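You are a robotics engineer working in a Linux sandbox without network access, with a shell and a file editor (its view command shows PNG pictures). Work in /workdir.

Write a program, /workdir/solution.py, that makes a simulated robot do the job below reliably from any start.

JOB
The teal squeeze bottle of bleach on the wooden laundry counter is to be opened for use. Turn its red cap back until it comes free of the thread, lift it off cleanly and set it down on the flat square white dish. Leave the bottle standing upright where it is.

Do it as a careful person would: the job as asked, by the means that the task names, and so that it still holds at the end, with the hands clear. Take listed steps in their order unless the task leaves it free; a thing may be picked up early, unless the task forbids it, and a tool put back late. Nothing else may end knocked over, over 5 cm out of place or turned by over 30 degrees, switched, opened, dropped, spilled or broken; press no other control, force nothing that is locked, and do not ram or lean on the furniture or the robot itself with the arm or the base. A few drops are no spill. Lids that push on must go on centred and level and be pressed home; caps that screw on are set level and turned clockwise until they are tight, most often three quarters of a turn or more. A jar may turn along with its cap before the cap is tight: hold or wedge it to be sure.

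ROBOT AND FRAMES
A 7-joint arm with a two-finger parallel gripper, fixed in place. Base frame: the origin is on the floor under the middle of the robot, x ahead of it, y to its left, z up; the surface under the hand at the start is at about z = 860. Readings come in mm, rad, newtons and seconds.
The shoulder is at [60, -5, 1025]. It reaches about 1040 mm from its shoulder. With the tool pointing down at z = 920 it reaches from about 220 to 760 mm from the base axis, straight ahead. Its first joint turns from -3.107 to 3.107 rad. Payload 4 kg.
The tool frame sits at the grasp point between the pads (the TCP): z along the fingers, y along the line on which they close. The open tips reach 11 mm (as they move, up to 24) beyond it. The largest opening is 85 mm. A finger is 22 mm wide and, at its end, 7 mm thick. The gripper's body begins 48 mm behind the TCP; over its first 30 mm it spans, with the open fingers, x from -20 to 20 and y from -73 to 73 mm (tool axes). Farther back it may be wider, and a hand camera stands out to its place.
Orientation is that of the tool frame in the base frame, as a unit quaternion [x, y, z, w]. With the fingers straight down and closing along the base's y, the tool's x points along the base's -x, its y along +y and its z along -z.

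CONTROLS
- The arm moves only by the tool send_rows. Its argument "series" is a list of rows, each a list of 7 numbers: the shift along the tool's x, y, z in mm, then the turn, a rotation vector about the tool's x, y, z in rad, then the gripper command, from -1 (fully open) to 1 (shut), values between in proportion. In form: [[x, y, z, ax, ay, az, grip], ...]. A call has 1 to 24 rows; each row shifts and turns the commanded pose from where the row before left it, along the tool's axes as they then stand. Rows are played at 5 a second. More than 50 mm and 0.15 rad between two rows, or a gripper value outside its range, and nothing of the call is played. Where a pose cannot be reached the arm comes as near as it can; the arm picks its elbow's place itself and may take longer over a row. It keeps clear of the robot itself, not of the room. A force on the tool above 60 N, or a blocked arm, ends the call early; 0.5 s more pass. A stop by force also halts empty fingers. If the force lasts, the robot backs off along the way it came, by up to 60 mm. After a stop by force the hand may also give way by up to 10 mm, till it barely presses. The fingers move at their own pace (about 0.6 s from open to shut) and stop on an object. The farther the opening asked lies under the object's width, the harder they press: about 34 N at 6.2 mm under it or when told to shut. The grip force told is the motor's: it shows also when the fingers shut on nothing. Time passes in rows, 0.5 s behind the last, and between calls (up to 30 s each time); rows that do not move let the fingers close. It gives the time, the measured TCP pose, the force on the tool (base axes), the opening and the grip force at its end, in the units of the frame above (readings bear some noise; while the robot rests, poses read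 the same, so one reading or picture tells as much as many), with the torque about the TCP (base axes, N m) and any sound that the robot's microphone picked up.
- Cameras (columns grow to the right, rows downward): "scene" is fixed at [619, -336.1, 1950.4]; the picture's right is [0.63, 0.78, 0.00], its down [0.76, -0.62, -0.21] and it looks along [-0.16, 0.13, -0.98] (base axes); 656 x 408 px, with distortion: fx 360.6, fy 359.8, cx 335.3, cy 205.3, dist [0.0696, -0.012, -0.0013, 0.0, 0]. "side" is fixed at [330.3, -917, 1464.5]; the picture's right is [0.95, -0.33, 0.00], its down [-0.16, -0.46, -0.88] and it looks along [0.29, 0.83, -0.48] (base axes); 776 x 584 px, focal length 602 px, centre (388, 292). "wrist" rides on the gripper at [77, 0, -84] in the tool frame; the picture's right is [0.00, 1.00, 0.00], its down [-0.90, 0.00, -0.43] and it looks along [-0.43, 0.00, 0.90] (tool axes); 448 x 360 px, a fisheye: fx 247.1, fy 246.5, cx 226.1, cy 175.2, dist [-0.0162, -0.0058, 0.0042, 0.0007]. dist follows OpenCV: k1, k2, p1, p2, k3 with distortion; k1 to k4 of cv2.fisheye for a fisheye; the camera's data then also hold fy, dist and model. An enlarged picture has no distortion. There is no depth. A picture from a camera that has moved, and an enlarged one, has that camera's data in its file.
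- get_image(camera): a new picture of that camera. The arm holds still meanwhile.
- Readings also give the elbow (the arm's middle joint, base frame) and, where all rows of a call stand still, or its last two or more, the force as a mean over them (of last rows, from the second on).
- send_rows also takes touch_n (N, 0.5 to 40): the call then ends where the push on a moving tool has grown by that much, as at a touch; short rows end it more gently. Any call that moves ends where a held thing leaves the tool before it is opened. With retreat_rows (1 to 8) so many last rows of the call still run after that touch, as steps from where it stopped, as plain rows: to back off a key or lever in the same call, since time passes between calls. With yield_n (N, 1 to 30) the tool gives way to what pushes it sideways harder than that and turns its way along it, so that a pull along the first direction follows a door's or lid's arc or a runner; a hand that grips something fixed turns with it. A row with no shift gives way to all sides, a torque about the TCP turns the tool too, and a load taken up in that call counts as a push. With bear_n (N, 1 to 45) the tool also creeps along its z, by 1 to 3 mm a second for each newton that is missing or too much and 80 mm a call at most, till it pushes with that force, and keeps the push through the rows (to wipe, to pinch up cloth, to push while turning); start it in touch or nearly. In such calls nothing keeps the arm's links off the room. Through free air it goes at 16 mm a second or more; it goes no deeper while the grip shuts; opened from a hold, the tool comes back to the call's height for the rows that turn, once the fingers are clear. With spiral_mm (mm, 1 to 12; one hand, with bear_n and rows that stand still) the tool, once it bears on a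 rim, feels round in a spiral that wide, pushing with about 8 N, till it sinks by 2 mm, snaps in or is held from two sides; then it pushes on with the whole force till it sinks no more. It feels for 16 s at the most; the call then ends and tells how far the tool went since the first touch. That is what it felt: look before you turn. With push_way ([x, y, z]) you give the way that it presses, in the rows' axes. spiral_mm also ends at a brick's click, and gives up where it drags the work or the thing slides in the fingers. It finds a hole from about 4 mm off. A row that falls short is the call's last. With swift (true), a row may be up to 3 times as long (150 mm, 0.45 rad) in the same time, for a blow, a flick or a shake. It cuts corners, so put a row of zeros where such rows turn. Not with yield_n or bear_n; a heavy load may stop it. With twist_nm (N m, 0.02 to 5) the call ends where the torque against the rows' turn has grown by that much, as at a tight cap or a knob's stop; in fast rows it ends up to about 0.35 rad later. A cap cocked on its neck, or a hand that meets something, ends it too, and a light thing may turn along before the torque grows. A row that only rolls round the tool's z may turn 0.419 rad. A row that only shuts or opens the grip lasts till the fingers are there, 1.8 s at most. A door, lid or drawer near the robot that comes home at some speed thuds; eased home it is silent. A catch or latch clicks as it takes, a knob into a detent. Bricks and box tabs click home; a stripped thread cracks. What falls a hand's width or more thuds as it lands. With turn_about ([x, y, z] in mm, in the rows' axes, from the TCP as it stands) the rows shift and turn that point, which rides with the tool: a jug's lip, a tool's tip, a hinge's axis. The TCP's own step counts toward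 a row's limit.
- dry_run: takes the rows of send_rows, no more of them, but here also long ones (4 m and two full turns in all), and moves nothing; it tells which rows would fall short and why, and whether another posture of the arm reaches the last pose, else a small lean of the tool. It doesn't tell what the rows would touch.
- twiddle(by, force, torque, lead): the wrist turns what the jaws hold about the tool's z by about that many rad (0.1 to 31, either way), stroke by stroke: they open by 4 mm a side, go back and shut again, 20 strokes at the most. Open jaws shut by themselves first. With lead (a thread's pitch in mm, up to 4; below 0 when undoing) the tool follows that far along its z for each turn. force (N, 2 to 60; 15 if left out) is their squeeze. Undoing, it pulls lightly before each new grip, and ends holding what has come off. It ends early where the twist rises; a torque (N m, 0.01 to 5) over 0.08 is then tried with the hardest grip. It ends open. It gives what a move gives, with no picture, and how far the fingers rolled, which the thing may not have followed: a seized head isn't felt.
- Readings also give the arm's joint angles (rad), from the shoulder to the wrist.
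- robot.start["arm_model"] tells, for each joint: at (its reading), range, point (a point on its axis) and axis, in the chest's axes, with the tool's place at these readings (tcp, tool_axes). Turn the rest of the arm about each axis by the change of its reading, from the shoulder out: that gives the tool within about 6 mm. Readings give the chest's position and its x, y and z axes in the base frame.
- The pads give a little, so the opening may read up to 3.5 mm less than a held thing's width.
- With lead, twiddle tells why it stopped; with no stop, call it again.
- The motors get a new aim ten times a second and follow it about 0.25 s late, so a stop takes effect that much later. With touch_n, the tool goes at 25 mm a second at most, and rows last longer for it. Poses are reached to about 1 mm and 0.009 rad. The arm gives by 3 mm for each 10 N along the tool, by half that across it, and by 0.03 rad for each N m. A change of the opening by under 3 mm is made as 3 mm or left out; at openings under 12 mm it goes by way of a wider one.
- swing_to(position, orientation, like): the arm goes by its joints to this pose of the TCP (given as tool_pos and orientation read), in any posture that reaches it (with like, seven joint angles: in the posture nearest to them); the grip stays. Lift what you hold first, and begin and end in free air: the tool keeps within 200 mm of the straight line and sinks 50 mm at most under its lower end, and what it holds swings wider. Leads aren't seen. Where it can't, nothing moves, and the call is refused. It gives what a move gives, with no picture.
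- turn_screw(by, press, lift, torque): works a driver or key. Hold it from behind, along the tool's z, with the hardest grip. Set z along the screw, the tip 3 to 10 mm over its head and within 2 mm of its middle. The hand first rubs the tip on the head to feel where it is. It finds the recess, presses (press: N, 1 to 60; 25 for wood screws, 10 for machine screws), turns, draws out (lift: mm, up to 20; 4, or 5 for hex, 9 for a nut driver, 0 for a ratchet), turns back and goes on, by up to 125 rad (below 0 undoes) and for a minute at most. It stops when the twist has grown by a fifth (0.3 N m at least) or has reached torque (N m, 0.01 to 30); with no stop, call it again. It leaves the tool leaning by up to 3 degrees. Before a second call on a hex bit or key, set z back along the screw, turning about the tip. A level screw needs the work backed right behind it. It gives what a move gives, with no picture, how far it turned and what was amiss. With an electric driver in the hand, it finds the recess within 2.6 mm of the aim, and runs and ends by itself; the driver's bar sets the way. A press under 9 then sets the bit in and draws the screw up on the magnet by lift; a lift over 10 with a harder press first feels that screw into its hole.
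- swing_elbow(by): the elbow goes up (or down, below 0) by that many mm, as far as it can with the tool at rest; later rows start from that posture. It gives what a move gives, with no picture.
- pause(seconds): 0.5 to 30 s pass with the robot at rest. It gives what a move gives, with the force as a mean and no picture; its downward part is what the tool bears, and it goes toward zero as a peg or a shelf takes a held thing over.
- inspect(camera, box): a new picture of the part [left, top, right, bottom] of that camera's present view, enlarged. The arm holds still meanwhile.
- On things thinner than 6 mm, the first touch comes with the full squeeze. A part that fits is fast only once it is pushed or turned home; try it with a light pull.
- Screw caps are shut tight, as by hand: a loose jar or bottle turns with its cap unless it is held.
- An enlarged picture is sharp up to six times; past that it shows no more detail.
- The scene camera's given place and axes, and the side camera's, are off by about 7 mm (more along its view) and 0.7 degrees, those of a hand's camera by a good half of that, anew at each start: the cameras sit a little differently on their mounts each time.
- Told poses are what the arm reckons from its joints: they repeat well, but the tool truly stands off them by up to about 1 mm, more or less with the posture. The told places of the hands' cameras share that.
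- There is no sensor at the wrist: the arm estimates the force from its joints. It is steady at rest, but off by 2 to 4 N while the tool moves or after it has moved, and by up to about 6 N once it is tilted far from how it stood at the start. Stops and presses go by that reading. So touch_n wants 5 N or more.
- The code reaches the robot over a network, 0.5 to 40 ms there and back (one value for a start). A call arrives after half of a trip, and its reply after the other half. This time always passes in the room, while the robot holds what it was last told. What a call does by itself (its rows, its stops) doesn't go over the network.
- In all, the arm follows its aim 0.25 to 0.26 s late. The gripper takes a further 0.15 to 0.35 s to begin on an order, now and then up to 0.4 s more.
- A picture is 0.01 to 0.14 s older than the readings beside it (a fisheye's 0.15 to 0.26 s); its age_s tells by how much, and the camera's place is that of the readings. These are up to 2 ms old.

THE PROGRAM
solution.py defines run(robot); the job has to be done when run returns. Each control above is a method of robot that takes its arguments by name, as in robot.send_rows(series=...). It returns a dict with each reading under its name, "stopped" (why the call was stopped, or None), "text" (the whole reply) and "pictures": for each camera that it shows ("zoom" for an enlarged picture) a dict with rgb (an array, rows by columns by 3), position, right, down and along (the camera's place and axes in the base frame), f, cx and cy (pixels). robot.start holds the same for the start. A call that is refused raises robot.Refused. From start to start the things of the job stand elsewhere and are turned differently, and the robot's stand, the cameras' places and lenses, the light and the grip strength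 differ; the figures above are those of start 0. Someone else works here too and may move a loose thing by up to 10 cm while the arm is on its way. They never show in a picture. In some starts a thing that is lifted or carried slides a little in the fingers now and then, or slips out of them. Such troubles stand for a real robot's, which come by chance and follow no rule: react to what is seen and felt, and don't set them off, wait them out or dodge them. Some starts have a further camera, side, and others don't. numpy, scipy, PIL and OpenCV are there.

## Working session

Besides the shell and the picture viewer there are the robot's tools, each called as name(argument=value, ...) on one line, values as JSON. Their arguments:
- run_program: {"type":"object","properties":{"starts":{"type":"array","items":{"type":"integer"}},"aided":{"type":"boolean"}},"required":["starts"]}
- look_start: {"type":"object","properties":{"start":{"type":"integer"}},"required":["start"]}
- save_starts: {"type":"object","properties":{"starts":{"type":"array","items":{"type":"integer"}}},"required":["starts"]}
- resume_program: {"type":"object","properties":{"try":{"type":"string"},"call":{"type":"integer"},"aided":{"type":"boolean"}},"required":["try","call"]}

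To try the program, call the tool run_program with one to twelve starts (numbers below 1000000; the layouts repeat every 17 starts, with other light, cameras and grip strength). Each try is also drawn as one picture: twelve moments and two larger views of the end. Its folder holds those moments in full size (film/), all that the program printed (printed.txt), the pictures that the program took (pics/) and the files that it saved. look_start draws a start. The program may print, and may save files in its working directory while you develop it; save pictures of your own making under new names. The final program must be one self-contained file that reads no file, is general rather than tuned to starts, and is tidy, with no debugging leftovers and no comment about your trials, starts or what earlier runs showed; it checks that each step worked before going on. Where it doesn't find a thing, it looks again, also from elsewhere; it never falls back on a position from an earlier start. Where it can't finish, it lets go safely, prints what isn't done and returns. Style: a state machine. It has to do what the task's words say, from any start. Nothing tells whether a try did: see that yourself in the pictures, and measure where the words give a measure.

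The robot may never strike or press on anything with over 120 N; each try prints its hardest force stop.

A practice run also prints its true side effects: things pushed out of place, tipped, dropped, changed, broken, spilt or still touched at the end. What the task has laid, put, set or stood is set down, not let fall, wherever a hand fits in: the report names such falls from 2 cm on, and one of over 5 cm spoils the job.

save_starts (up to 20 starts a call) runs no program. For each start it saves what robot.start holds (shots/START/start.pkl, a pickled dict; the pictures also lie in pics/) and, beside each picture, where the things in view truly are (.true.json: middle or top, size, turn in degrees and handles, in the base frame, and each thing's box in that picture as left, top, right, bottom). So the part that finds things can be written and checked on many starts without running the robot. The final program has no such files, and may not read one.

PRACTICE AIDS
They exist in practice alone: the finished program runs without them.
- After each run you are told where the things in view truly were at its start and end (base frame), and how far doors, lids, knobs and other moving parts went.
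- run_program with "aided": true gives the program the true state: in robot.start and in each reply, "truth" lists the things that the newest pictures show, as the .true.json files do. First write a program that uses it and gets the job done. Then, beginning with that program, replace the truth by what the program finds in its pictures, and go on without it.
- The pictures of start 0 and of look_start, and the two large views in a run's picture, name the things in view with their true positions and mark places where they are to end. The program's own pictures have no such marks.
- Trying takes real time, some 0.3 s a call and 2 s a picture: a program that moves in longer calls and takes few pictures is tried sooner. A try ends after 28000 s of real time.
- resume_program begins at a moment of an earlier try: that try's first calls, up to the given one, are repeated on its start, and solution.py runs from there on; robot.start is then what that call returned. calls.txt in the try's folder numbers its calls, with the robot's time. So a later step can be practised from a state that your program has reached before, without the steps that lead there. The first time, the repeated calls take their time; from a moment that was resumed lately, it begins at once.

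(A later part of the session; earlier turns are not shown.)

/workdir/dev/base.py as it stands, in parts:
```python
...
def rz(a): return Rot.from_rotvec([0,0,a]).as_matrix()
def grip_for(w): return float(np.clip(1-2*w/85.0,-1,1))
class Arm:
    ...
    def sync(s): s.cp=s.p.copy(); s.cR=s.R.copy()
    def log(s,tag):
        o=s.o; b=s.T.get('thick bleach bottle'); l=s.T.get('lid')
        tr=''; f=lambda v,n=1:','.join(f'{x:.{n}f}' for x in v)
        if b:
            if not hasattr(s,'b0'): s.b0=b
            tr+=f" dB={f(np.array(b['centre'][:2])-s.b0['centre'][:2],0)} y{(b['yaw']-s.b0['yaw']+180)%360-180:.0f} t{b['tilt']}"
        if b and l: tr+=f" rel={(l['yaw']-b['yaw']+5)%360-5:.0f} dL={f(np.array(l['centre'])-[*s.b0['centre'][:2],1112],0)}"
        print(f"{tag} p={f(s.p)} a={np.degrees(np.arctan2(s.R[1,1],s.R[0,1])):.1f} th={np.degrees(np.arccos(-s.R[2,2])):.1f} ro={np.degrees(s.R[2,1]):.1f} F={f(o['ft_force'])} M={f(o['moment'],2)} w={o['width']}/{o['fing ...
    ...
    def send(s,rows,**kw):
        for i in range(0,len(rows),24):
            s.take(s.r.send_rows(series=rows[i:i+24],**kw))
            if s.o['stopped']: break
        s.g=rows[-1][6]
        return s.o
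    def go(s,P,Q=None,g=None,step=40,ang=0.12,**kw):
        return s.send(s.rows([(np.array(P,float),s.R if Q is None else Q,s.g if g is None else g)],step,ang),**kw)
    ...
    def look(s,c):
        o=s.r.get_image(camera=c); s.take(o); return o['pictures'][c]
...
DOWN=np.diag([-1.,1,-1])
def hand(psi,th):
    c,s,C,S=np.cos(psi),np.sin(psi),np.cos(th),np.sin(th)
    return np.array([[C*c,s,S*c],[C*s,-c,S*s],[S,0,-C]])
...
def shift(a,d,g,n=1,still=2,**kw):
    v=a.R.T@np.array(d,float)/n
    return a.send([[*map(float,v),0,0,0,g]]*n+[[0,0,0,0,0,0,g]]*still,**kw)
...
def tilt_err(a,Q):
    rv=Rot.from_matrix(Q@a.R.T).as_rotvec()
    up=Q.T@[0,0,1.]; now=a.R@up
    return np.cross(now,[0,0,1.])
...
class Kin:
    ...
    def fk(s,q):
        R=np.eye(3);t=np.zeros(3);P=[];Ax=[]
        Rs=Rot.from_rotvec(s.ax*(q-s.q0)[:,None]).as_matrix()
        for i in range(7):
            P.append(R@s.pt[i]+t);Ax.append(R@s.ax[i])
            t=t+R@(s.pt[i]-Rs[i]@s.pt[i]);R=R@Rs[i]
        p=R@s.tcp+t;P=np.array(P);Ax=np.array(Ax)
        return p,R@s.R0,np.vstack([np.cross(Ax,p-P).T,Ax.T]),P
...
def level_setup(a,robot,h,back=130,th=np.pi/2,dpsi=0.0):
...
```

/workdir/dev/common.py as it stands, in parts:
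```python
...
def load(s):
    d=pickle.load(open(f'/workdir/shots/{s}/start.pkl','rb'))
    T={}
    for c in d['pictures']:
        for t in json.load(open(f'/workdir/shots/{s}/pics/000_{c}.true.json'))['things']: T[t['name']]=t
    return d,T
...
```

run_program(starts=[0], aided=true)

```text
start 0: the program ran to its end; ended at 34 s after 20 calls; force stops 0; side effects: bleach/cap is still touched; picture: runs/014_start0/film.png
truly, at the start (base frame, mm): thick bleach bottle middle [744.0, -331.0, 991.0], turned -45.0 degrees; tablet dish middle [322.0, -342.0, 864.0], turned 3.0 degrees; hand spa dial middle [528.0, 65.0, 897.0], turned to 0.0 degrees (shut 0.0, open 120.0); bath thermometer middle [376.0, 280.0, 868.0], turned -90.0 degrees; rolled face cloth middle [454.0, 353.0, 886.0]; thermometer button middle [376.0, 364.0, 878.0], slid to -0.0 (shut 0.0, open 3.0)
truly, at the end (base frame, mm): thick bleach bottle middle [745.0, -331.0, 992.0], turned -46.0 degrees; tablet dish middle [322.0, -342.0, 864.0], turned 3.0 degrees; lid middle [745.0, -331.0, 1113.0], turned -46.0 degrees; spin dryer crank middle [599.0, -304.0, 1013.0], turned to 0.0 degrees (shut 0.0, open 360.0); spin dryer lid middle [577.0, -502.0, 1014.0], turned to -0.0 degrees (shut 0.0, open 95.0); spin dryer basket middle [581.0, -502.0, 932.0], turned to 0.0 degrees (shut 0.0, open 360.0); hand spa plug middle [861.0, 54.0, 1090.0], turned -95.0 degrees
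truly, parts that move: hand spa dial turns from 0 (shut) to 120 (open) degrees: 0 at the start, 0 to 0 on the way, 0 at the end; thermometer button slides from 0 (shut) to 3 (open) mm: -0 at the start, -0 to -0 on the way, -0 at the end; spin dryer crank turns from 0 (shut) to 360 (open) degrees: 0 at the start, 0 to 0 on the way, 0 at the end; spin dryer lid turns from 0 (shut) to 95 (open) degrees: -0 at the start, -0 to -0 on the way, -0 at the end; spin dryer basket turns from 0 (shut) to 360 (open) degrees: 0 at the start, 0 to 0 on the way, 0 at the end
in p=762.2,-350.4,1151.6 a=-138.5 th=90.1 ro=0.1 F=0.8,-2.4,-3.7 M=-0.73,-0.46,0.03 w=14.0/0.1 dB=0,0 y0 t0 rel=0 dL=0,0,0  
touch p=761.8,-350.5,1144.0 a=-138.5 th=90.1 ro=0.0 F=2.3,-2.5,-1.0 M=-0.58,-0.17,-0.20 w=14.0/0.2 dB=0,0 y0 t0 rel=0 dL=0,0,0 stopped in row 7: the force on the tool changed by as much as was aske 
3 [ 761.8 -350.5 1144. ] [2.39, -2.46, 2.37] [-0.192, 0.7, 0.072, 1.576, -0.831, -0.873, 0.56] None
6 [ 761.7 -350.6 1144. ] [2.59, -2.66, 5.11] [-0.192, 0.702, 0.072, 1.576, -0.831, -0.873, 0.559] None
9 [ 761.7 -350.6 1144. ] [2.91, -2.61, 7.89] [-0.192, 0.702, 0.072, 1.576, -0.831, -0.874, 0.559] None
12 [ 761.6 -350.6 1144. ] [3.21, -2.57, 10.44] [-0.192, 0.702, 0.072, 1.576, -0.831, -0.874, 0.557] None
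15 [ 761.5 -350.6 1144.1] [3.4, -2.53, 13.2] [-0.192, 0.702, 0.072, 1.576, -0.829, -0.874, 0.553] None
18 [ 761.4 -350.7 1144.1] [3.53, -2.58, 16.06] [-0.192, 0.702, 0.073, 1.576, -0.829, -0.876, 0.552] None
21 [ 761.2 -351.  1143.9] [3.64, -2.62, 18.44] [-0.192, 0.702, 0.073, 1.576, -0.829, -0.876, 0.55] None
24 [ 761.3 -350.9 1143.9] [3.97, -3.22, 21.2] [-0.192, 0.703, 0.073, 1.576, -0.827, -0.878, 0.548] None
27 [ 761.3 -350.9 1143.9] [4.0, -3.09, 23.91] [-0.192, 0.703, 0.073, 1.576, -0.827, -0.878, 0.546] None
30 [ 761.5 -350.8 1143.9] [2.8, -2.09, 26.8] [-0.192, 0.703, 0.073, 1.576, -0.827, -0.876, 0.546] None
33 [ 761.2 -350.9 1144. ] [3.53, -3.15, 29.5] [-0.19, 0.703, 0.073, 1.576, -0.826, -0.88, 0.543] None
36 [ 761.4 -350.9 1144. ] [2.53, -2.03, 32.05] [-0.192, 0.705, 0.073, 1.576, -0.826, -0.878, 0.543] None
t40 p=749.9,-359.4,1148.0 a=-141.1 th=95.7 ro=-3.0 F=-0.3,-3.7,-0.5 M=-0.50,-0.13,0.28 w=14.0/0.0 dB=0,0 y-1 t0 rel=0 dL=0,0,0 stopped in row 20: the arm was blocked (hand on something outside); th 
stopped in row 20: the arm was blocked (hand on something outside); the commanded pose is now the measured one 4.300000000000001
after p=750.6,-359.1,1148.9 a=-141.0 th=97.0 ro=-2.8 F=-2.4,-3.5,1.0 M=-0.54,-0.15,0.42 w=14.0/0.0 dB=1,0 y-1 t0 rel=0 dL=1,0,1
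```

```bash
cd /workdir; cat > dev/e12.py <<'EOF'
def run(robot):
    a=Arm(robot)
    b,psi,Q,u=level_setup(a,robot,1230,back=70,dpsi=0)
    a.look('wrist')
    for g,ahead,z in ((grip_for(14),27,1150),(grip_for(14),-5,1142)):
        top=np.array([b[0],b[1],z])
        a.go(top+u*ahead+[0,0,10],Q,g,step=10); a.go(top+u*ahead,Q,step=3); a.log('in'); F0=np.array(a.o['ft_force']); M0=np.array(a.o['moment'])
        shift(a,[0,0,-16],g,n=8,still=0,touch_n=6); print(a.o['joint angles'])
        tot=0
        for d in [10,10,10,4,3,3,3,3,3,3,3,3]:
            tot+=d
            shift(a,[0,0,-d],g,n=2); print(tot,Q.T@(a.p-top),Q.T@(np.array(a.o['mean force'])-F0),Q.T@(a.o['moment']-M0),np.degrees(Rot.from_matrix(Q.T@a.R).as_rotvec()),(a.o['stopped'] or '')[:40])
            if a.o['stopped']: break
            q=a.o['joint angles']
        print(q)
        a.go(a.p+[0,0,15],Q,step=5)
EOF
cat dev/base.py dev/e12.py > solution.py
```

```text
(no output)
```

run_program(starts=[0], aided=true)

```text
start 0: the program ran to its end; ended at 36 s after 20 calls; force stops 0; side effects: none; picture: runs/015_start0/film.png
truly, at the start (base frame, mm): thick bleach bottle middle [744.0, -331.0, 991.0], turned -45.0 degrees; tablet dish middle [322.0, -342.0, 864.0], turned 3.0 degrees; hand spa dial middle [528.0, 65.0, 897.0], turned to 0.0 degrees (shut 0.0, open 120.0); bath thermometer middle [376.0, 280.0, 868.0], turned -90.0 degrees; rolled face cloth middle [454.0, 353.0, 886.0]; thermometer button middle [376.0, 364.0, 878.0], slid to -0.0 (shut 0.0, open 3.0)
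truly, at the end (base frame, mm): thick bleach bottle middle [744.0, -331.0, 991.0], turned -45.0 degrees; tablet dish middle [322.0, -342.0, 864.0], turned 3.0 degrees; lid middle [744.0, -331.0, 1112.0], turned -45.0 degrees; spin dryer crank middle [599.0, -304.0, 1013.0], turned to 0.0 degrees (shut 0.0, open 360.0); spin dryer lid middle [577.0, -502.0, 1014.0], turned to -0.0 degrees (shut 0.0, open 95.0); spin dryer basket middle [581.0, -502.0, 932.0], turned to 0.0 degrees (shut 0.0, open 360.0); hand spa plug middle [861.0, 54.0, 1090.0], turned -95.0 degrees; hand spa middle [615.0, 7.0, 915.0], turned -95.0 degrees; hand spa cord middle [831.0, 46.0, 927.0]
truly, parts that move: hand spa dial turns from 0 (shut) to 120 (open) degrees: 0 at the start, 0 to 0 on the way, 0 at the end; thermometer button slides from 0 (shut) to 3 (open) mm: -0 at the start, -0 to -0 on the way, -0 at the end; spin dryer crank turns from 0 (shut) to 360 (open) degrees: 0 at the start, 0 to 0 on the way, 0 at the end; spin dryer lid turns from 0 (shut) to 95 (open) degrees: -0 at the start, -0 to -0 on the way, -0 at the end; spin dryer basket turns from 0 (shut) to 360 (open) degrees: 0 at the start, 0 to 0 on the way, 0 at the end
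in p=767.8,-342.4,1150.2 a=-115.6 th=90.0 ro=0.0 F=1.9,-3.0,-2.8 M=-0.41,-0.29,0.21 w=14.0/0.0 dB=0,0 y0 t0 rel=0 dL=0,0,0  
[-0.468, 0.641, -0.019, 1.698, 0.009, -0.764, 0.003]
10 [-6.2   0.08 26.92] [10.39  0.26  0.37] [-0.19 -0.61 -0.05] [ 0.15  0.   -0.  ] 
20 [-6.    0.12 26.83] [18.5   0.19  0.5 ] [-0.2  -0.84 -0.06] [0.17 0.39 0.09] 
30 [-5.8   0.08 26.7 ] [27.59  0.9   0.42] [-0.12 -1.22 -0.08] [0.25 0.73 0.08] 
34 [-5.8   0.12 26.61] [30.96  0.88  0.56] [-0.13 -1.35 -0.08] [0.09 0.73 0.08] 
37 [-6.1   0.35 27.05] [33.56  0.9   0.59] [-0.02 -0.11 -0.1 ] [0.17 0.08 0.02] stopped in row 4: the arm was blocked (h
[-0.468, 0.649, -0.017, 1.702, 0.01, -0.792, 0.002]
in p=739.2,-328.9,1141.4 a=-116.1 th=90.0 ro=0.0 F=1.8,-3.7,-1.2 M=-0.25,-0.16,0.47 w=14.0/0.0 dB=0,0 y0 t0 rel=0 dL=0,0,0  
[-0.456, 0.597, -0.007, 1.819, -0.009, -0.843, 0.01]
10 [-4.2  -0.11 -5.28] [10.05 -0.52 -2.62] [-0.25 -0.12 -0.17] [-0.34  0.59 -0.03] 
20 [-4.2  -0.12 -5.5 ] [17.66 -0.4  -1.72] [-0.28 -0.03 -0.08] [-0.34  1.42 -0.01] 
30 [-4.2  -0.16 -5.63] [27.13 -0.14 -2.24] [-0.2  -0.2  -0.07] [-0.34  2.08 -0.02] 
34 [-4.2  -0.12 -5.72] [30.56 -0.13 -2.3 ] [-0.22 -0.2  -0.06] [-0.26  2.42 -0.03] 
37 [-3.7   0.02 -5.32] [33.26 -0.08 -2.48] [-0.28  0.34 -0.13] [-0.24  2.5  -0.01] stopped in row 4: the arm was blocked (h
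[-0.454, 0.623, -0.005, 1.827, -0.007, -0.922, 0.009]
```

```bash
cd /workdir; cat >> dev/base.py <<'EOF'
def rv(w): return Rot.from_rotvec(w).as_matrix()
def play(a,poses,g,step=8,ang=0.05,still=0,**kw):
    rows=[];p,R=a.cp.copy(),a.cR.copy()
    for P,Q in poses:
        w=Rot.from_matrix(R.T@Q).as_rotvec()
        n=max(1,int(np.ceil(np.linalg.norm(P-p)/step)),int(np.ceil(np.linalg.norm(w)/ang)))
        d=(P-p)/n
        for i in range(n):
            rows.append([*map(float,R.T@d),*map(float,w/n),g]); R=R@rv(w/n)
        p=np.array(P,float)
    a.send(rows+[[0,0,0,0,0,0,g]]*still,**kw); a.cp,a.cR=p,R
    if a.o['stopped']: a.sync()
EOF
cat > dev/e13.py <<'EOF'
import pickle
def run(robot):
    a=Arm(robot); data=[]
    b=np.array(a.T['thick bleach bottle']['centre']); az=np.arctan2(b[1],b[0]-60); top=np.array([b[0],b[1],1126.])
    far=np.hypot(b[0]-60,b[1])>600
    if far:
        level_setup(a,robot,1230,back=70,dpsi=0); a.look('wrist')
        cases=[(hand(az+d,np.pi/2),np.array([-18,0,-27.]),grip_for(14),28) for d in (0,-0.7)]
    else:
        a.go([b[0],b[1],1200],rz(az-2.6)@DOWN); a.look('wrist')
        cases=[(rz(az+d)@DOWN,np.array([0,0,-48.]),-1.,20) for d in (-3.2,-4.6)]
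    a.sync()
    for Q,c,g,dz in cases:
        def pose(D,W=(0,0,0)):
            R=rv(W)@Q; return top+D-R@c,R
        def rec(k): data.append(dict(k=k,cp=a.cp,cR=a.cR,p=a.p,R=a.R,F=a.o['mean force'],M=a.o['moment'],q=a.o['joint angles'],stop=a.o['stopped'],c=c))
        play(a,[pose([0,0,30])],g,20,0.1); play(a,[pose([0,0,4])],g,4,still=3); rec(0)
        for f in (0.33,0.66,1): play(a,[pose([0,0,-dz*f])],g,4,still=3); rec(1)
        for W in ([.05,0,0],[-.05,0,0],[0,.05,0],[0,-.05,0]): play(a,[pose([0,0,-dz],rz(az)@W)],g,4,0.02,still=3); rec(2)
        for D in ([3,0,0],[-3,0,0],[0,3,0],[0,-3,0]): play(a,[pose(rz(az)@D+[0,0,-dz])],g,2,0.02,still=3); rec(3)
        play(a,[pose([0,0,4])],g,4,still=3); rec(4)
        play(a,[pose([0,0,30])],g,10)
    pickle.dump((data,{k:v for k,v in robot.start.items() if k!='pictures'}),open('ident.pkl','wb'))
EOF
cat dev/base.py dev/e13.py > solution.py
```

```text
(no output)
```

run_program(starts=[0,5,3], aided=true)

```text
start 0: the program ran to its end; ended at 67 s after 32 calls; force stops 0; side effects: none; picture: runs/016_start0/film.png
truly, at the start (base frame, mm): thick bleach bottle middle [744.0, -331.0, 991.0], turned -45.0 degrees; tablet dish middle [322.0, -342.0, 864.0], turned 3.0 degrees; hand spa dial middle [528.0, 65.0, 897.0], turned to 0.0 degrees (shut 0.0, open 120.0); bath thermometer middle [376.0, 280.0, 868.0], turned -90.0 degrees; rolled face cloth middle [454.0, 353.0, 886.0]; thermometer button middle [376.0, 364.0, 878.0], slid to -0.0 (shut 0.0, open 3.0)
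truly, at the end (base frame, mm): thick bleach bottle middle [744.0, -331.0, 991.0], turned -45.0 degrees; tablet dish middle [322.0, -342.0, 864.0], turned 3.0 degrees; lid middle [744.0, -331.0, 1112.0], turned -45.0 degrees; spin dryer crank middle [599.0, -304.0, 1013.0], turned to 0.0 degrees (shut 0.0, open 360.0); spin dryer lid middle [577.0, -502.0, 1014.0], turned to -0.0 degrees (shut 0.0, open 95.0); spin dryer basket middle [581.0, -502.0, 932.0], turned to 0.0 degrees (shut 0.0, open 360.0); hand spa plug middle [861.0, 54.0, 1090.0], turned -95.0 degrees
truly, parts that move: hand spa dial turns from 0 (shut) to 120 (open) degrees: 0 at the start, 0 to 0 on the way, 0 at the end; thermometer button slides from 0 (shut) to 3 (open) mm: -0 at the start, -0 to -0 on the way, -0 at the end; spin dryer crank turns from 0 (shut) to 360 (open) degrees: 0 at the start, 0 to 0 on the way, 0 at the end; spin dryer lid turns from 0 (shut) to 95 (open) degrees: -0 at the start, -0 to -0 on the way, -0 at the end; spin dryer basket turns from 0 (shut) to 360 (open) degrees: 0 at the start, 0 to 0 on the way, 0 at the end

start 5: the program ran to its end; ended at 64 s after 33 calls; force stops 0; side effects: none; picture: runs/016_start5/film.png
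truly, at the start (base frame, mm): thick bleach bottle middle [524.0, -137.0, 991.0], turned 99.0 degrees; tablet dish middle [410.0, -297.0, 864.0], turned 93.0 degrees; hand spa dial middle [572.0, 141.0, 897.0], turned to 0.0 degrees (shut 0.0, open 120.0); bath thermometer middle [387.0, 327.0, 868.0], turned -81.0 degrees; rolled face cloth middle [451.0, 412.0, 886.0]; thermometer button middle [373.0, 410.0, 878.0], slid to -0.0 (shut 0.0, open 3.0); lid middle [524.0, -137.0, 1112.0], turned 99.0 degrees; rolled face cloth middle [536.0, 419.0, 886.0]
truly, at the end (base frame, mm): thick bleach bottle middle [524.0, -137.0, 991.0], turned 99.0 degrees; tablet dish middle [410.0, -297.0, 864.0], turned 93.0 degrees; lid middle [524.0, -137.0, 1112.0], turned 99.0 degrees; spin dryer crank middle [705.0, -211.0, 1013.0], turned to 0.0 degrees (shut 0.0, open 360.0); spin dryer lid middle [716.0, -410.0, 1014.0], turned to -0.0 degrees (shut 0.0, open 95.0); hand spa dial middle [572.0, 141.0, 897.0], turned to 0.0 degrees (shut 0.0, open 120.0); hand spa middle [668.0, 98.0, 915.0], turned -86.0 degrees; spin dryer basket middle [720.0, -410.0, 932.0], turned to 0.0 degrees (shut 0.0, open 360.0)
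truly, parts that move: hand spa dial turns from 0 (shut) to 120 (open) degrees: 0 at the start, 0 to 0 on the way, 0 at the end; thermometer button slides from 0 (shut) to 3 (open) mm: -0 at the start, -0 to -0 on the way, -0 at the end; spin dryer crank turns from 0 (shut) to 360 (open) degrees: 0 at the start, 0 to 0 on the way, 0 at the end; spin dryer lid turns from 0 (shut) to 95 (open) degrees: -0 at the start, -0 to -0 on the way, -0 at the end; spin dryer basket turns from 0 (shut) to 360 (open) degrees: 0 at the start, 0 to 0 on the way, 0 at the end

start 3: the program ran to its end; ended at 68 s after 32 calls; force stops 0; side effects: none; picture: runs/016_start3/film.png
truly, at the start (base frame, mm): thick bleach bottle middle [841.0, 290.0, 991.0], turned -69.0 degrees; tablet dish middle [601.0, 109.0, 864.0], turned 83.0 degrees
truly, at the end (base frame, mm): thick bleach bottle middle [841.0, 290.0, 991.0], turned -69.0 degrees; tablet dish middle [601.0, 109.0, 864.0], turned 83.0 degrees; lid middle [841.0, 290.0, 1112.0], turned -69.0 degrees; spin dryer crank middle [716.0, 243.0, 1013.0], turned to 0.0 degrees (shut 0.0, open 360.0); spin dryer lid middle [841.0, 88.0, 1014.0], turned to -0.0 degrees (shut 0.0, open 95.0); spin dryer basket middle [845.0, 90.0, 932.0], turned to 0.0 degrees (shut 0.0, open 360.0)
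truly, parts that move: spin dryer crank turns from 0 (shut) to 360 (open) degrees: 0 at the start, 0 to 0 on the way, 0 at the end; spin dryer lid turns from 0 (shut) to 95 (open) degrees: -0 at the start, -0 to -0 on the way, -0 at the end; spin dryer basket turns from 0 (shut) to 360 (open) degrees: 0 at the start, 0 to 0 on the way, 0 at the end
```

```bash
cd /workdir; cat > dev/fit.py <<'EOF'
import sys; sys.path.insert(0,'/workdir/dev')
from base import *
import pickle
A=[];Y=[];tags=[]
for s in (0,5,3):
    data,st=pickle.load(open(f'/workdir/runs/016_start{s}/ident.pkl','rb'))
    K=Kin(st)
    for d in data:
        e=np.r_[d['p']-d['cp'],Rot.from_matrix(d['R']@d['cR'].T).as_rotvec()*1000]
        w=np.r_[d['F'],d['M']]
        if d['k']==0: e0,w0=e,w; print('--',s,e0,w0); continue
        e=e-e0;w=w-w0
        _,_,J,_=K.fk(np.array(d['q'])); J[:3]/=1000
        R=d['R']; z=R[:,2]
        cols=[J[:,:4]@J[:,:4].T@w,J[:,4:]@J[:,4:].T@w,np.r_[z*(z@w[:3]),0,0,0],np.r_[w[:3]-z*(z@w[:3]),0,0,0],np.r_[0,0,0,w[3:]]]
        A.append(np.array(cols).T);Y.append(e);tags.append((s,d['k'],w,d['stop']))
Wt=np.array([1,1,1,.25,.25,.25])
x=np.linalg.lstsq(np.vstack([a*Wt[:,None] for a in A]),np.concatenate([y*Wt for y in Y]),rcond=None)[0]
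print(x,1000/x[:2])
np.set_printoptions(precision=1)
for a,y,t in list(zip(A,Y,tags)):
    if t[1] in(1,4) or t[0]==0: print(t[0],t[1],t[2],y,y-a@x)
EOF
python3 dev/fit.py | sed 's/  */ /g'
```

```text
-- 0 [ 0.2 -0.24 0.1 -0. -0. -2.9 ] [ 2.67 -3.1 -2.02 -0.47 -0.26 0.26]
-- 0 [-0.31 0.35 0.2 -1.19 0.77 0.2 ] [-0.68 -3.64 -2.15 -0.73 -0.29 0.31]
-- 5 [ 0.3 0.2 -0.5 4.28 1.28 6.01] [ 0.11 1.19 0.56 -0.32 -0.14 -0.1 ]
-- 5 [ 0.3 -0.2 -0.8 1.04 -4.35 3.38] [-0.1 1.07 2.5 -0.14 -0.25 0.05]
-- 3 [-0.11 -1. -0.2 0. -0. -0.13] [-1.64 -0.4 2.02 0.1 0.35 0.09]
-- 3 [-0.71 -0.28 0.6 -0. -0. 3.47] [-0.69 3.33 2.37 0.22 0.31 -0.4 ]
[ 0.95 0.52 0.35 0.28 21.24] [1054.84 1928.34]
0 1 [ 0.3 -0.7 10. 0.2 0.5 0.1] [-0.6 -0.1 8.9 -0.6 -2.8 0. ] [-0.8 0.5 -2.1 1.8 -2.3 -2.1]
0 1 [ 0.5 -0.8 17.7 0.3 0.8 0.1] [-0.7 -0.1 18.4 -1.9 -8.3 0. ] [-1.1 0.6 -1.4 1.9 -4.9 -1.7]
0 1 [ 0.4 -0.9 26.6 0.5 1.2 0.1] [ -0.8 0. 28. -3.9 -10.7 -1.4] [-1.2 0.8 -1.7 0.9 -4.8 -2.5]
0 2 [-0.1 0. 25.3 0.2 1.1 -0.1] [ -0.3 0.1 28.3 -11.1 -7.7 -0.6] [-0.7 0.3 -0.2 0.5 -1.2 0.6]
0 2 [-1. 0.3 25.1 0.6 0.8 -0.2] [ -0.6 -0.2 28.5 0.2 -14.5 0.3] [-0.5 0.1 0.1 0.5 -0.7 5. ]
0 2 [-1. 0.1 24.1 0.4 0.9 -0.1] [-0.7 0.3 27.4 -3.7 -9.9 -1.7] [-0.6 0.8 0.1 1.5 -1.5 1.9]
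0 2 [-0.2 -0.8 23.1 0.4 0.5 -0.1] [-0.9 -0.1 28.7 -0.7 -9.4 -1.6] [-0.8 0.9 2.4 3.8 6.9 0.5]
0 3 [-4.8 1.7 23.1 0.5 0.9 -0.1] [-2.7 1.1 28.2 -3.3 -8. -1.4] [-0.9 1. 2.3 -1.8 0.3 1. ]
0 3 [ 2.4 -2.5 24. 0.5 0.7 -0.1] [ -0.1 -0. 28.4 -7.3 -12.8 -1.4] [-1.1 2. 1.2 -3.4 0.2 2.1]
0 3 [-1.2 -4. 23.9 0.4 0.9 0.1] [ -2. -2.3 27.9 -5.3 -10.4 -2.8] [-0.6 2.3 1. 1.2 -1.9 0.9]
0 3 [-0.4 0.7 23.8 0.4 0.9 -0.1] [ 0.6 2.9 27.9 -3.9 -10.7 -1.4] [ 0.2 2.5 1.1 1.1 -1.3 0.7]
0 4 [-0.3 -1.5 -2.6 -0.1 -0.4 -0.1] [-0.4 -0.2 -0.6 -0. 0. -2.8] [0.3 1.5 2. 1.2 5.3 1.2]
0 1 [ 0.1 2.3 9.9 0.3 0.2 -0.1] [-0.2 -0.2 8.4 5.5 -1.9 0.8] [-0.5 -1.5 -1. 2.7 3.1 1.8]
0 1 [ 2.3 2.7 19. 0.6 0.4 -0.3] [-0.4 -0.4 17.7 11.9 -7.7 -0. ] [-1.5 -2. -0.5 5.9 1.9 4.6]
0 1 [ 3.4 3. 28.3 0.9 0.7 -0.4] [ -0.6 -0.5 27.1 15.8 -12. 0.8] [-2. -2. 0. 6.1 2.3 7.3]
0 2 [ 2.2 4.7 30.2 1.2 0.8 -0.4] [ -0.7 -0.3 27. 16.2 -11.2 1.1] [-2. -3. -1.8 -0.1 2.3 6.3]
0 2 [ 1.8 4. 28.7 1.3 0.2 -0.5] [ -1. -0.6 27.5 21.5 -26.8 -2. ] [-1.7 -2.5 -0.2 3.2 -1.1 7. ]
0 2 [ 0.4 2.5 27.5 1.3 0.4 -0.2] [ -1.2 -0.7 26.6 23.1 -25.2 -2.7] [-1. -1.2 -0.1 4.6 -5.7 1.1]
0 2 [ 1.8 2.3 29.2 1.1 0.7 -0.4] [ -1.1 -0.8 27.8 18.7 -12. -6.5] [-1.2 -1.1 -0.1 3.9 2. 1.3]
0 3 [-5.3 5.2 30. 1.3 0.8 0. ] [-2.7 0.1 27.1 18.9 -7.2 -3.1] [-0.1 -1.1 -1.5 -0.3 4.4 -3.2]
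0 3 [ 1.6 1.8 30.4 1.4 0.7 -0.3] [ -1. -1.5 27. 18.6 -10.4 -4.3] [-1. -1.3 -2. -1.3 4.9 3.6]
0 3 [ 0.4 -0.2 28.7 1.1 0.7 -0.2] [ -2.2 -3.3 27.2 15.4 -10. -5.1] [-1. -1. -0.5 2. 3.7 1.8]
0 3 [ 0.2 4.8 28.4 1.1 0.6 -0.3] [-0.6 0.9 27.1 19.3 -9.2 -5.1] [-0.8 -1.3 -0. 4.4 5.7 0.8]
0 4 [-0.9 1.4 -0.3 -0.1 -0.1 -0. ] [ 0.7 -1.1 0.1 3.1 -0.4 -3.1] [ 0.8 -2.1 0.4 3.9 0.5 -3.7]
5 1 [ 1.4 -2.5 11.8 0.4 -0. -0.1] [ 0.2 -0.3 7.2 -3. -5.6 2. ] [-0.9 1.8 -0.4 -9.8 3.2 6.4]
5 1 [-0.1 -1.1 23.5 0.3 -0. -0.2] [ 1. -0.7 13.5 -4.7 -15.4 2. ] [-0.2 1.3 -1.5 -7.6 0.9 6.9]
5 1 [-2.3 -0.1 32.9 0.2 -0. -0.1] [ 1.4 -0.9 20.1 -10. -22.6 -0. ] [ 0.4 1.1 -0.8 -9.9 0.1 3.6]
5 4 [ 0. -0.9 -1.8 0.3 -0.1 -0. ] [ 0.6 -0.6 0.1 0. 0. 2. ] [ 0.8 -0.2 1.1 -7.6 1.4 3.3]
5 1 [ 1. -0.3 10.8 0.1 0.2 -0.1] [ 0.3 -0.3 7.5 0. 0. 0. ] [-0.5 0.6 1. 0. 1.6 3.1]
5 1 [-0.6 0.8 22.4 0. 0.2 -0.1] [ 0.6 -0.4 13.9 -0.5 -5.6 -0. ] [-0.2 0.6 0.5 1.2 2.8 2.4]
5 1 [-1.2 1.8 32.9 0. 0.3 -0.2] [ 0.8 -0.5 20.6 -3.8 -11. -0. ] [-0.3 0.6 1. -1.3 1.6 2.2]
5 4 [ 0.1 -1.7 -4.4 0.1 -0.2 -0.3] [-0.2 0.2 0.2 0.5 5.6 2.8] [ 0.2 1.2 2.7 -1.9 6.6 10.9]
3 1 [ 0.8 0.6 7.5 -0.1 0.3 -0.1] [ 0. 0. 9.3 1.6 -1.1 -4.4] [-0.3 -0.4 -0.2 -0. 2.2 -3. ]
3 1 [ 1.2 0.7 14.2 -0.2 0.6 -0.1] [-0.2 -0.1 18.8 3.8 -5.1 0. ] [-0.6 -0.5 0.8 0.7 1.8 1.6]
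3 1 [ 0.4 0.4 21.5 -0.3 0.9 -0.1] [-0.2 -0.1 28.5 5.9 -9. -1.6] [-0.2 -0.4 1.2 1.5 0.9 1. ]
3 4 [ 1.1 0.3 -0.5 0. -0.2 -0.2] [-0.3 0. 0.5 -0. 0. 0. ] [-0.9 0.2 1. -0.2 3.1 5.4]
3 1 [ 0.4 0.7 7.1 0. 0.2 -0. ] [ 0.1 -0.6 8.1 1.6 1.2 -4.4] [ 0.1 -0.7 0.1 -2.2 4.4 -4.5]
3 1 [ 0.4 1.1 14.9 0.1 0.5 -0. ] [-0.1 -0.8 17.4 7.2 0.2 -4.4] [ 0. -0.8 0.7 -1.9 5. -3.9]
3 1 [ 0.4 1.5 23.6 0.2 0.9 -0.1] [-1.1 -1.5 26.9 14.2 -1. -3. ] [-0.8 -1.4 0.7 -0.5 4.6 -2. ]
3 4 [ 0.3 -0.5 -0.6 -0. -0.2 0. ] [ 1. -0.5 0. -0.2 -1.4 -5.8] [ 0.7 0.1 0.4 0.3 3.5 -5.6]
```

```bash
cd /workdir; cat > dev/e14.py <<'EOF'
def run(robot):
    a=Arm(robot)
    b=np.array(a.T['thick bleach bottle']['centre']); az=np.arctan2(b[1],b[0]-60); top=np.array([b[0],b[1],1126.])
    level_setup(a,robot,1230,back=70,dpsi=-0.4); a.look('wrist'); a.sync()
    Q,c,g=hand(az-0.4,np.pi/2),np.array([-18,0,-27.]),grip_for(14)
    def pose(dz,yaw=0,k=0.0012):
        R=rv(rz(az-0.4+yaw)@[0,k*max(dz,0),0])@rz(yaw)@Q; return top-[0,0,dz]-R@c,R
    play(a,[pose(-30)],g,20,0.1)
    for tn in (18,24,30):
        play(a,[pose(-4)],g,4,still=3); a.log('free')
        play(a,[pose(28)],g,6,still=3); a.log('28'); t=a.o['t']
        play(a,[pose(28+48)],g,2,touch_n=tn); a.log('tn'); print(a.o['t']-t)
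    play(a,[pose(-4)],g,4,still=3); a.sync()
    play(a,[pose(28)],g,6,still=3); a.log('28')
    for i in range(3):
        play(a,[pose(60,i*.26),pose(60,i*.26),pose(60,i*.26+.26),pose(60,i*.26+.26),pose(28,i*.26+.26)],g,8,0.03,still=2); a.log('stroke')
EOF
cat dev/base.py dev/e14.py > solution.py
```

```text
(no output)
```

run_program(starts=[0], aided=true)

```text
start 0: the program ran to its end; ended at 53 s after 17 calls; force stops 0; side effects: bleach/cap is still touched; picture: runs/017_start0/film.png
truly, at the start (base frame, mm): thick bleach bottle middle [744.0, -331.0, 991.0], turned -45.0 degrees; tablet dish middle [322.0, -342.0, 864.0], turned 3.0 degrees; hand spa dial middle [528.0, 65.0, 897.0], turned to 0.0 degrees (shut 0.0, open 120.0); bath thermometer middle [376.0, 280.0, 868.0], turned -90.0 degrees; rolled face cloth middle [454.0, 353.0, 886.0]; thermometer button middle [376.0, 364.0, 878.0], slid to -0.0 (shut 0.0, open 3.0)
truly, at the end (base frame, mm): thick bleach bottle middle [742.0, -340.0, 992.0], turned -24.0 degrees; tablet dish middle [322.0, -342.0, 864.0], turned 3.0 degrees; lid middle [743.0, -339.0, 1113.0], turned -24.0 degrees; spin dryer crank middle [599.0, -304.0, 1013.0], turned to 0.0 degrees (shut 0.0, open 360.0); spin dryer lid middle [577.0, -502.0, 1014.0], turned to -0.0 degrees (shut 0.0, open 95.0); spin dryer basket middle [581.0, -502.0, 932.0], turned to 0.0 degrees (shut 0.0, open 360.0); hand spa plug middle [861.0, 54.0, 1090.0], turned -95.0 degrees; hand spa cord middle [831.0, 46.0, 927.0]
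truly, parts that move: hand spa dial turns from 0 (shut) to 120 (open) degrees: 0 at the start, 0 to 0 on the way, 0 at the end; thermometer button slides from 0 (shut) to 3 (open) mm: -0 at the start, -0 to -0 on the way, -0 at the end; spin dryer crank turns from 0 (shut) to 360 (open) degrees: 0 at the start, 0 to 0 on the way, 0 at the end; spin dryer lid turns from 0 (shut) to 95 (open) degrees: -0 at the start, -0 to -0 on the way, -0 at the end; spin dryer basket turns from 0 (shut) to 360 (open) degrees: 0 at the start, 0 to 0 on the way, 0 at the end
free p=761.7,-351.7,1149.5 a=-139.0 th=90.0 ro=0.1 F=1.4,-3.0,-1.8 M=-0.60,-0.29,0.12 w=14.0/0.0 dB=0,0 y0 t0 rel=0 dL=0,0,0  
28 p=761.4,-352.2,1142.6 a=-139.2 th=88.6 ro=-0.6 F=1.0,-3.0,23.9 M=0.15,0.70,0.01 w=14.0/0.1 dB=0,0 y0 t0 rel=0 dL=0,0,0  
tn p=762.2,-351.4,1141.2 a=-139.1 th=86.4 ro=-0.2 F=-0.6,-1.7,-1.4 M=-0.81,-0.28,0.07 w=14.0/0.0 dB=0,0 y0 t0 rel=0 dL=0,0,0 stopped in row 12: the force on the tool changed by as much as was ask 
3.0000000000000018
free p=761.2,-350.3,1147.1 a=-138.5 th=90.2 ro=0.0 F=-0.6,-2.1,-3.9 M=-0.99,-0.58,0.16 w=14.0/0.0 dB=0,0 y0 t0 rel=0 dL=0,0,0  
28 p=760.9,-350.8,1142.9 a=-138.7 th=88.7 ro=-0.4 F=0.8,-2.0,24.1 M=0.00,0.43,0.06 w=14.0/0.0 dB=0,0 y0 t0 rel=0 dL=0,0,0  
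tn p=760.5,-350.9,1141.0 a=-138.6 th=86.3 ro=-0.4 F=0.2,-3.1,-1.5 M=-0.63,-0.32,0.19 w=14.0/0.2 dB=0,0 y0 t0 rel=0 dL=0,0,0 stopped in row 15: the force on the tool changed by as much as was ask 
3.6000000000000014
free p=761.9,-350.1,1147.3 a=-138.7 th=90.3 ro=0.5 F=0.8,-3.8,-3.4 M=-0.90,-0.40,-0.02 w=14.0/0.0 dB=0,0 y0 t0 rel=0 dL=0,0,0  
28 p=761.6,-350.5,1142.6 a=-138.9 th=88.6 ro=-0.2 F=1.0,-3.1,26.7 M=0.31,0.78,0.26 w=14.0/0.1 dB=0,0 y0 t0 rel=0 dL=0,0,0  
tn p=761.6,-350.2,1141.0 a=-138.7 th=86.1 ro=-0.1 F=-2.1,-1.5,0.3 M=-0.50,-0.29,0.14 w=14.0/0.3 dB=0,0 y0 t0 rel=0 dL=0,0,1 stopped in row 18: the force on the tool changed by as much as was ask 
4.200000000000003
28 p=761.4,-351.1,1142.6 a=-138.8 th=88.5 ro=-0.2 F=1.4,-1.3,22.8 M=0.06,0.30,-0.14 w=14.0/0.0 dB=0,0 y0 t0 rel=0 dL=0,0,0  
stroke p=766.1,-344.0,1142.7 a=-124.0 th=88.6 ro=0.3 F=-0.2,1.7,20.0 M=-0.19,0.50,-0.30 w=13.7/0.0 dB=0,-1 y1 t0 rel=0 dL=-1,-2,1  
stroke p=768.3,-338.8,1142.6 a=-109.1 th=88.3 ro=1.0 F=-2.0,-0.5,19.5 M=-0.41,0.62,0.05 w=14.0/0.3 dB=-2,-4 y10 t0 rel=0 dL=-1,-5,1  
stroke p=768.8,-334.1,1142.3 a=-94.6 th=88.0 ro=1.8 F=-3.9,-2.9,21.2 M=-0.34,0.88,0.08 w=14.4/1.0 dB=-2,-9 y21 t0 rel=0 dL=-1,-8,1
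```

```bash
cd /workdir; python3 - <<'EOF'
import sys; sys.path.insert(0,'dev')
from common import *
for s in range(17):
    d,T=load(s); b=np.array(T['thick bleach bottle']['centre']); pl=T.get('hand spa plug'); di=np.array(T['tablet dish']['centre'])
    az=np.degrees(np.arctan2(b[1],b[0]-60))
    out=f"{s} r={np.hypot(b[0]-60,b[1]):.0f} az={az:.0f} dish r={np.hypot(di[0]-60,di[1]):.0f} az={np.degrees(np.arctan2(di[1],di[0]-60)):.0f} cams={''.join(c[1] for c in d['pictures'])}"
    if pl:
        y=np.radians(pl['yaw']+90); n=np.array([np.cos(y),np.sin(y)]); out+=f" n={np.degrees(y):.0f} plugdist={(np.array(pl['centre'])-b)[:2]@n:.0f} byaw={T['thick bleach bottle']['yaw']}"
    print(out)
print(T.keys())
EOF
```

```text
0 r=760 az=-26 dish r=431 az=-53 cams=cri
1 r=701 az=36 dish r=448 az=22 cams=cri
2 r=838 az=-67 dish r=543 az=-88 cams=cri
3 r=833 az=20 dish r=552 az=11 cams=cri
4 r=754 az=27 dish r=469 az=7 cams=cri
5 r=484 az=-16 dish r=459 az=-40 cams=cri
6 r=494 az=21 dish r=343 az=42 cams=cri
7 r=638 az=36 dish r=347 az=60 cams=cri
8 r=740 az=36 dish r=382 az=17 cams=cri
9 r=748 az=37 dish r=432 az=4 cams=cri
10 r=461 az=56 dish r=341 az=87 cams=cri
11 r=477 az=40 dish r=389 az=57 cams=cri
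12 r=749 az=23 dish r=418 az=8 cams=cri
13 r=677 az=-41 dish r=373 az=-32 cams=cri
14 r=501 az=37 dish r=446 az=9 cams=cri
15 r=509 az=34 dish r=461 az=15 cams=cri
16 r=390 az=35 dish r=510 az=3 cams=cri
dict_keys(['thick bleach bottle', 'tablet dish', 'lid', 'spin dryer crank'])
```

```bash
cd /workdir; cat > dev/e15.py <<'EOF'
def run(robot):
    a=Arm(robot)
    b=np.array(a.T['thick bleach bottle']['centre']); az=np.arctan2(b[1],b[0]-60); top=np.array([b[0],b[1],1126.])
    level_setup(a,robot,1230,back=30,dpsi=-0.4); a.look('wrist'); a.sync()
    Q=hand(az-0.4,np.pi/2)
    for w,zs in ((14,(30,20,10,5,0,-5,-10,-15,-20,-25,-30,-35,-40,-45,-50)),(0,(20,10,0,-10,-20,-30)),(26,(10,0,-10,-20,-30))):
        g=grip_for(w); out=[]
        for z in zs:
            h=22 if z>-28 else 42
            play(a,[(a.p+[0,0,6],Q),(top+[0,0,h]-Q@[0,0,z],Q)],g,10)
            play(a,[(top+[0,0,2]-Q@[0,0,z],Q)],g,2,touch_n=5)
            c=a.R.T@(top-a.p); out.append(f"{c[2]:.0f}:{c[0]:.1f}")
        print(w,' '.join(out))
    a.r.inspect(camera='side',box=[0,0,776,584])
EOF
cat dev/base.py dev/e15.py > solution.py
```

```text
(no output)
```

run_program(starts=[7], aided=true)

```text
start 7: the program ran to its end; ended at 105 s after 55 calls; force stops 0; side effects: none; picture: runs/018_start7/film.png
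truly, at the start (base frame, mm): thick bleach bottle middle [577.0, 374.0, 991.0], turned -127.0 degrees; tablet dish middle [234.0, 300.0, 864.0], turned -86.0 degrees; hand spa dial middle [326.0, 432.0, 897.0], turned to 0.0 degrees (shut 0.0, open 120.0); bath thermometer middle [65.0, 467.0, 868.0], turned -43.0 degrees; thermometer button middle [4.0, 524.0, 878.0], slid to -0.0 (shut 0.0, open 3.0); rolled face cloth middle [64.0, 573.0, 886.0]; rolled face cloth middle [128.0, 630.0, 886.0]
truly, at the end (base frame, mm): thick bleach bottle middle [577.0, 374.0, 991.0], turned -127.0 degrees; tablet dish middle [234.0, 300.0, 864.0], turned -86.0 degrees; lid middle [577.0, 374.0, 1112.0], turned -127.0 degrees; spin dryer crank middle [645.0, 233.0, 1013.0], turned to 0.0 degrees (shut 0.0, open 360.0); hand spa plug middle [560.0, 669.0, 1090.0], turned -48.0 degrees; hand spa middle [428.0, 456.0, 915.0], turned -48.0 degrees; hand spa cord middle [546.0, 642.0, 927.0]; spin dryer lid middle [775.0, 82.0, 1014.0], turned to -0.0 degrees (shut 0.0, open 95.0); hand spa dial middle [326.0, 432.0, 897.0], turned to 0.0 degrees (shut 0.0, open 120.0); spin dryer basket middle [778.0, 85.0, 932.0], turned to 0.0 degrees (shut 0.0, open 360.0)
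truly, parts that move: hand spa dial turns from 0 (shut) to 120 (open) degrees: 0 at the start, 0 to 0 on the way, 0 at the end; thermometer button slides from 0 (shut) to 3 (open) mm: -0 at the start, -0 to -0 on the way, -0 at the end; spin dryer crank turns from 0 (shut) to 360 (open) degrees: 0 at the start, 0 to 0 on the way, 0 at the end; spin dryer lid turns from 0 (shut) to 95 (open) degrees: -0 at the start, -0 to -0 on the way, -0 at the end; spin dryer basket turns from 0 (shut) to 360 (open) degrees: 0 at the start, 0 to 0 on the way, 0 at the end
14 29:-11.8 20:-11.6 10:-11.8 6:-11.8 -1:-11.6 -5:-13.6 -10:-14.7 -15:-15.8 -21:-16.8 -24:-17.6 -30:-17.6 -35:-17.9 -40:-18.7 -45:-19.1 -50:-19.7
0 20:-12.0 10:-11.6 -0:-13.6 -10:-15.5 -20:-16.9 -30:-17.4
26 10:-11.7 -1:-11.6 -10:-11.9 -20:-15.3 -30:-17.3
```

```bash
cd /workdir; cat > dev/e16.py <<'EOF'
def run(robot):
    a=Arm(robot)
    b=np.array(a.T['thick bleach bottle']['centre']); az=np.arctan2(b[1],b[0]-60); top=np.array([b[0],b[1],1126.])
    psi=az-0.4
    level_setup(a,robot,1230,back=70,dpsi=-0.4); a.look('wrist'); a.sync()
    Q,c,g=hand(psi,np.pi/2),np.array([-11.7,0,5.]),grip_for(22)
    def pose(dz,W=(0,0),yaw=0):
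        R=rv(rz(psi+yaw)@[W[0],W[1],0])@rz(yaw)@Q; return top-[0,0,dz]-R@c,R
    def tilt(yaw=0): return -(rz(-psi-yaw)@tilt_err(a,Q))[:2]
    play(a,[pose(-30)],g,20,0.1)
    play(a,[pose(-4)],g,4,still=3); a.sync(); play(a,[pose(-3)],g,4,still=3); a.log('free')
    play(a,[pose(30,(0,.04))],g,6,still=3); a.log('30')
    out=[]
    for w in (0,.02,.03,.04,.05,.06,.08,.1): play(a,[pose(30,(0,w))],g,6,0.03,still=1); out.append(tilt()[1]); 
    print('pitch',np.array(out)*1000); wp=.05-(out[0]+out[-1])/2
    out=[]
    for w in (-.05,-.03,-.02,-.01,0,.01,.02,.03,.05): play(a,[pose(30,(w,wp))],g,6,0.03,still=1); out.append(tilt()[0]); 
    print('roll',np.array(out)*1000); wr=-(out[0]+out[-1])/2
    W=np.array([wr,wp]); print(W*1000)
    play(a,[pose(30,W)],g,6,still=3); a.log('30')
    for i in range(3):
        y=i*.26
        play(a,[pose(58,W*58/30,y)]*2+[pose(58,W*58/30,y+.26)]*2+[pose(30,W,y+.26)],g,8,0.03,still=2); a.log('stroke')
EOF
cat dev/base.py dev/e16.py > solution.py
```

```text
(no output)
```

run_program(starts=[0], aided=true)

```text
start 0: the program ran to its end; ended at 49 s after 27 calls; force stops 0; side effects: bleach was pushed out of place; bleach/cap is still touched; picture: runs/019_start0/film.png
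truly, at the start (base frame, mm): thick bleach bottle middle [744.0, -331.0, 991.0], turned -45.0 degrees; tablet dish middle [322.0, -342.0, 864.0], turned 3.0 degrees; hand spa dial middle [528.0, 65.0, 897.0], turned to 0.0 degrees (shut 0.0, open 120.0); bath thermometer middle [376.0, 280.0, 868.0], turned -90.0 degrees; rolled face cloth middle [454.0, 353.0, 886.0]; thermometer button middle [376.0, 364.0, 878.0], slid to -0.0 (shut 0.0, open 3.0)
truly, at the end (base frame, mm): thick bleach bottle middle [748.0, -330.0, 992.0], turned -7.0 degrees; tablet dish middle [322.0, -342.0, 864.0], turned 3.0 degrees; lid middle [745.0, -329.0, 1113.0], turned -7.0 degrees; spin dryer crank middle [599.0, -304.0, 1013.0], turned to 0.0 degrees (shut 0.0, open 360.0); spin dryer lid middle [577.0, -502.0, 1014.0], turned to -0.0 degrees (shut 0.0, open 95.0); spin dryer basket middle [581.0, -502.0, 932.0], turned to 0.0 degrees (shut 0.0, open 360.0); hand spa plug middle [861.0, 54.0, 1090.0], turned -95.0 degrees; hand spa middle [615.0, 7.0, 915.0], turned -95.0 degrees; hand spa cord middle [831.0, 46.0, 927.0]
truly, parts that move: hand spa dial turns from 0 (shut) to 120 (open) degrees: 0 at the start, 0 to 0 on the way, 0 at the end; thermometer button slides from 0 (shut) to 3 (open) mm: -0 at the start, -0 to -0 on the way, -0 at the end; spin dryer crank turns from 0 (shut) to 360 (open) degrees: 0 at the start, 0 to 0 on the way, 0 at the end; spin dryer lid turns from 0 (shut) to 95 (open) degrees: -0 at the start, -0 to -0 on the way, -0 at the end; spin dryer basket turns from 0 (shut) to 360 (open) degrees: 0 at the start, 0 to 0 on the way, 0 at the end
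free p=740.6,-327.7,1140.2 a=-139.0 th=90.4 ro=0.2 F=1.3,-3.7,-1.5 M=-0.59,-0.25,0.18 w=22.3/0.1 dB=0,0 y0 t0 rel=0 dL=0,0,0  
30 p=740.5,-327.9,1137.6 a=-139.0 th=90.3 ro=-0.6 F=-0.1,-1.0,25.6 M=-0.81,0.00,0.22 w=22.3/0.6 dB=0,0 y0 t0 rel=0 dL=0,0,0  
pitch [-42.28 -22.75 -17.59  -7.28   0.21   5.81  23.62  40.7 ]
roll [-20.95  -7.03  -2.45   6.9   10.07  16.38  22.12  34.17  51.36]
[-15.2   50.79]
30 p=740.6,-328.2,1137.7 a=-138.9 th=90.0 ro=-0.1 F=0.4,-1.9,26.2 M=-0.62,-0.31,0.15 w=22.0/0.1 dB=0,0 y1 t0 rel=0 dL=0,0,0  
stroke p=739.5,-332.8,1137.6 a=-124.4 th=90.4 ro=0.5 F=0.3,-6.3,22.1 M=-0.75,-0.52,0.16 w=22.0/0.0 dB=-1,-5 y15 t0 rel=0 dL=-1,-4,1  
stroke p=742.0,-329.9,1137.8 a=-109.1 th=90.5 ro=1.3 F=5.0,-3.9,23.7 M=-0.50,-0.61,-0.13 w=22.3/0.1 dB=3,-2 y29 t1 rel=0 dL=2,0,1  
stroke p=743.7,-327.4,1138.4 a=-93.9 th=90.5 ro=1.8 F=6.1,-1.1,24.3 M=-0.17,-0.70,-0.09 w=22.3/0.0 dB=4,0 y38 t1 rel=0 dL=1,2,1
```

```bash
cd /workdir; cat >> dev/base.py <<'EOF'
def loaded(K,q,P,Q,c,N,T=0.,kj=1000.):
    """commanded pose for which the tool stands at P,Q while its point c presses down with N"""
    p,R,J,_=K.fk(q); f=np.array([0,0,-N]); m=np.cross(Q@c/1000,f)+[0,0,T]
    dq=(J[:3].T@f/1000+J[3:].T@m)/kj
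    p2,R2,_,_=K.fk(q+dq); z=Q[:,2]
    return P+p2-p+0.15*f+0.15*z*(z@f), rv(0.03*m)@R2@R.T@Q
def follow(K,q,dP,dR):
    p,R,_,_=K.fk(q); P,Q=p+dP,dR@R; q=np.array(q,float)
    for i in range(8):
        p,R,J,_=K.fk(q); Wt=np.array([1/300]*3+[1]*3)
        e=np.r_[P-p,Rot.from_matrix(Q@R.T).as_rotvec()]*Wt;J=J*Wt[:,None]
        q+=J.T@np.linalg.solve(J@J.T+1e-4*np.eye(6),e)
    return q
EOF
cat > dev/e17.py <<'EOF'
def run(robot):
    a=Arm(robot); K=Kin(robot.start)
    b=np.array(a.T['thick bleach bottle']['centre']); az=np.arctan2(b[1],b[0]-60); top=np.array([b[0],b[1],1126.])
    psi=az-0.4
    level_setup(a,robot,1230,back=70,dpsi=-0.4); a.look('wrist'); a.sync()
    Q,c,g=hand(psi,np.pi/2),np.array([-11.7,0,5.]),grip_for(22)
    def pose(N,yaw=0,T=0):
        R=rz(yaw)@Q; P=top-R@c
        q=follow(K,a.o['joint angles'],P-a.p,R@a.R.T)
        return loaded(K,q,P,R,c,N,T)
    P=top-Q@c
    play(a,[(P+[0,0,30],Q)],g,20,0.1)
    play(a,[(P+[0,0,5],Q)],g,4,still=3); a.sync(); play(a,[(P+[0,0,2],Q)],g,4,still=3); a.log('free')
    for N in (10,20,27):
        play(a,[pose(N)],g,6,still=3); a.log(f'{N}'); 
    print(a.cp-P)
    for i in range(3):
        y=i*.26
        play(a,[pose(40,y)]+[pose(55,y)]*2+[pose(55,y+.13),pose(55,y+.26),pose(55,y+.26),pose(40,y+.26),pose(25,y+.26)],g,10,0.03,still=2); a.log('stroke')
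EOF
cat dev/base.py dev/e17.py > solution.py
```

```text
(no output)
```

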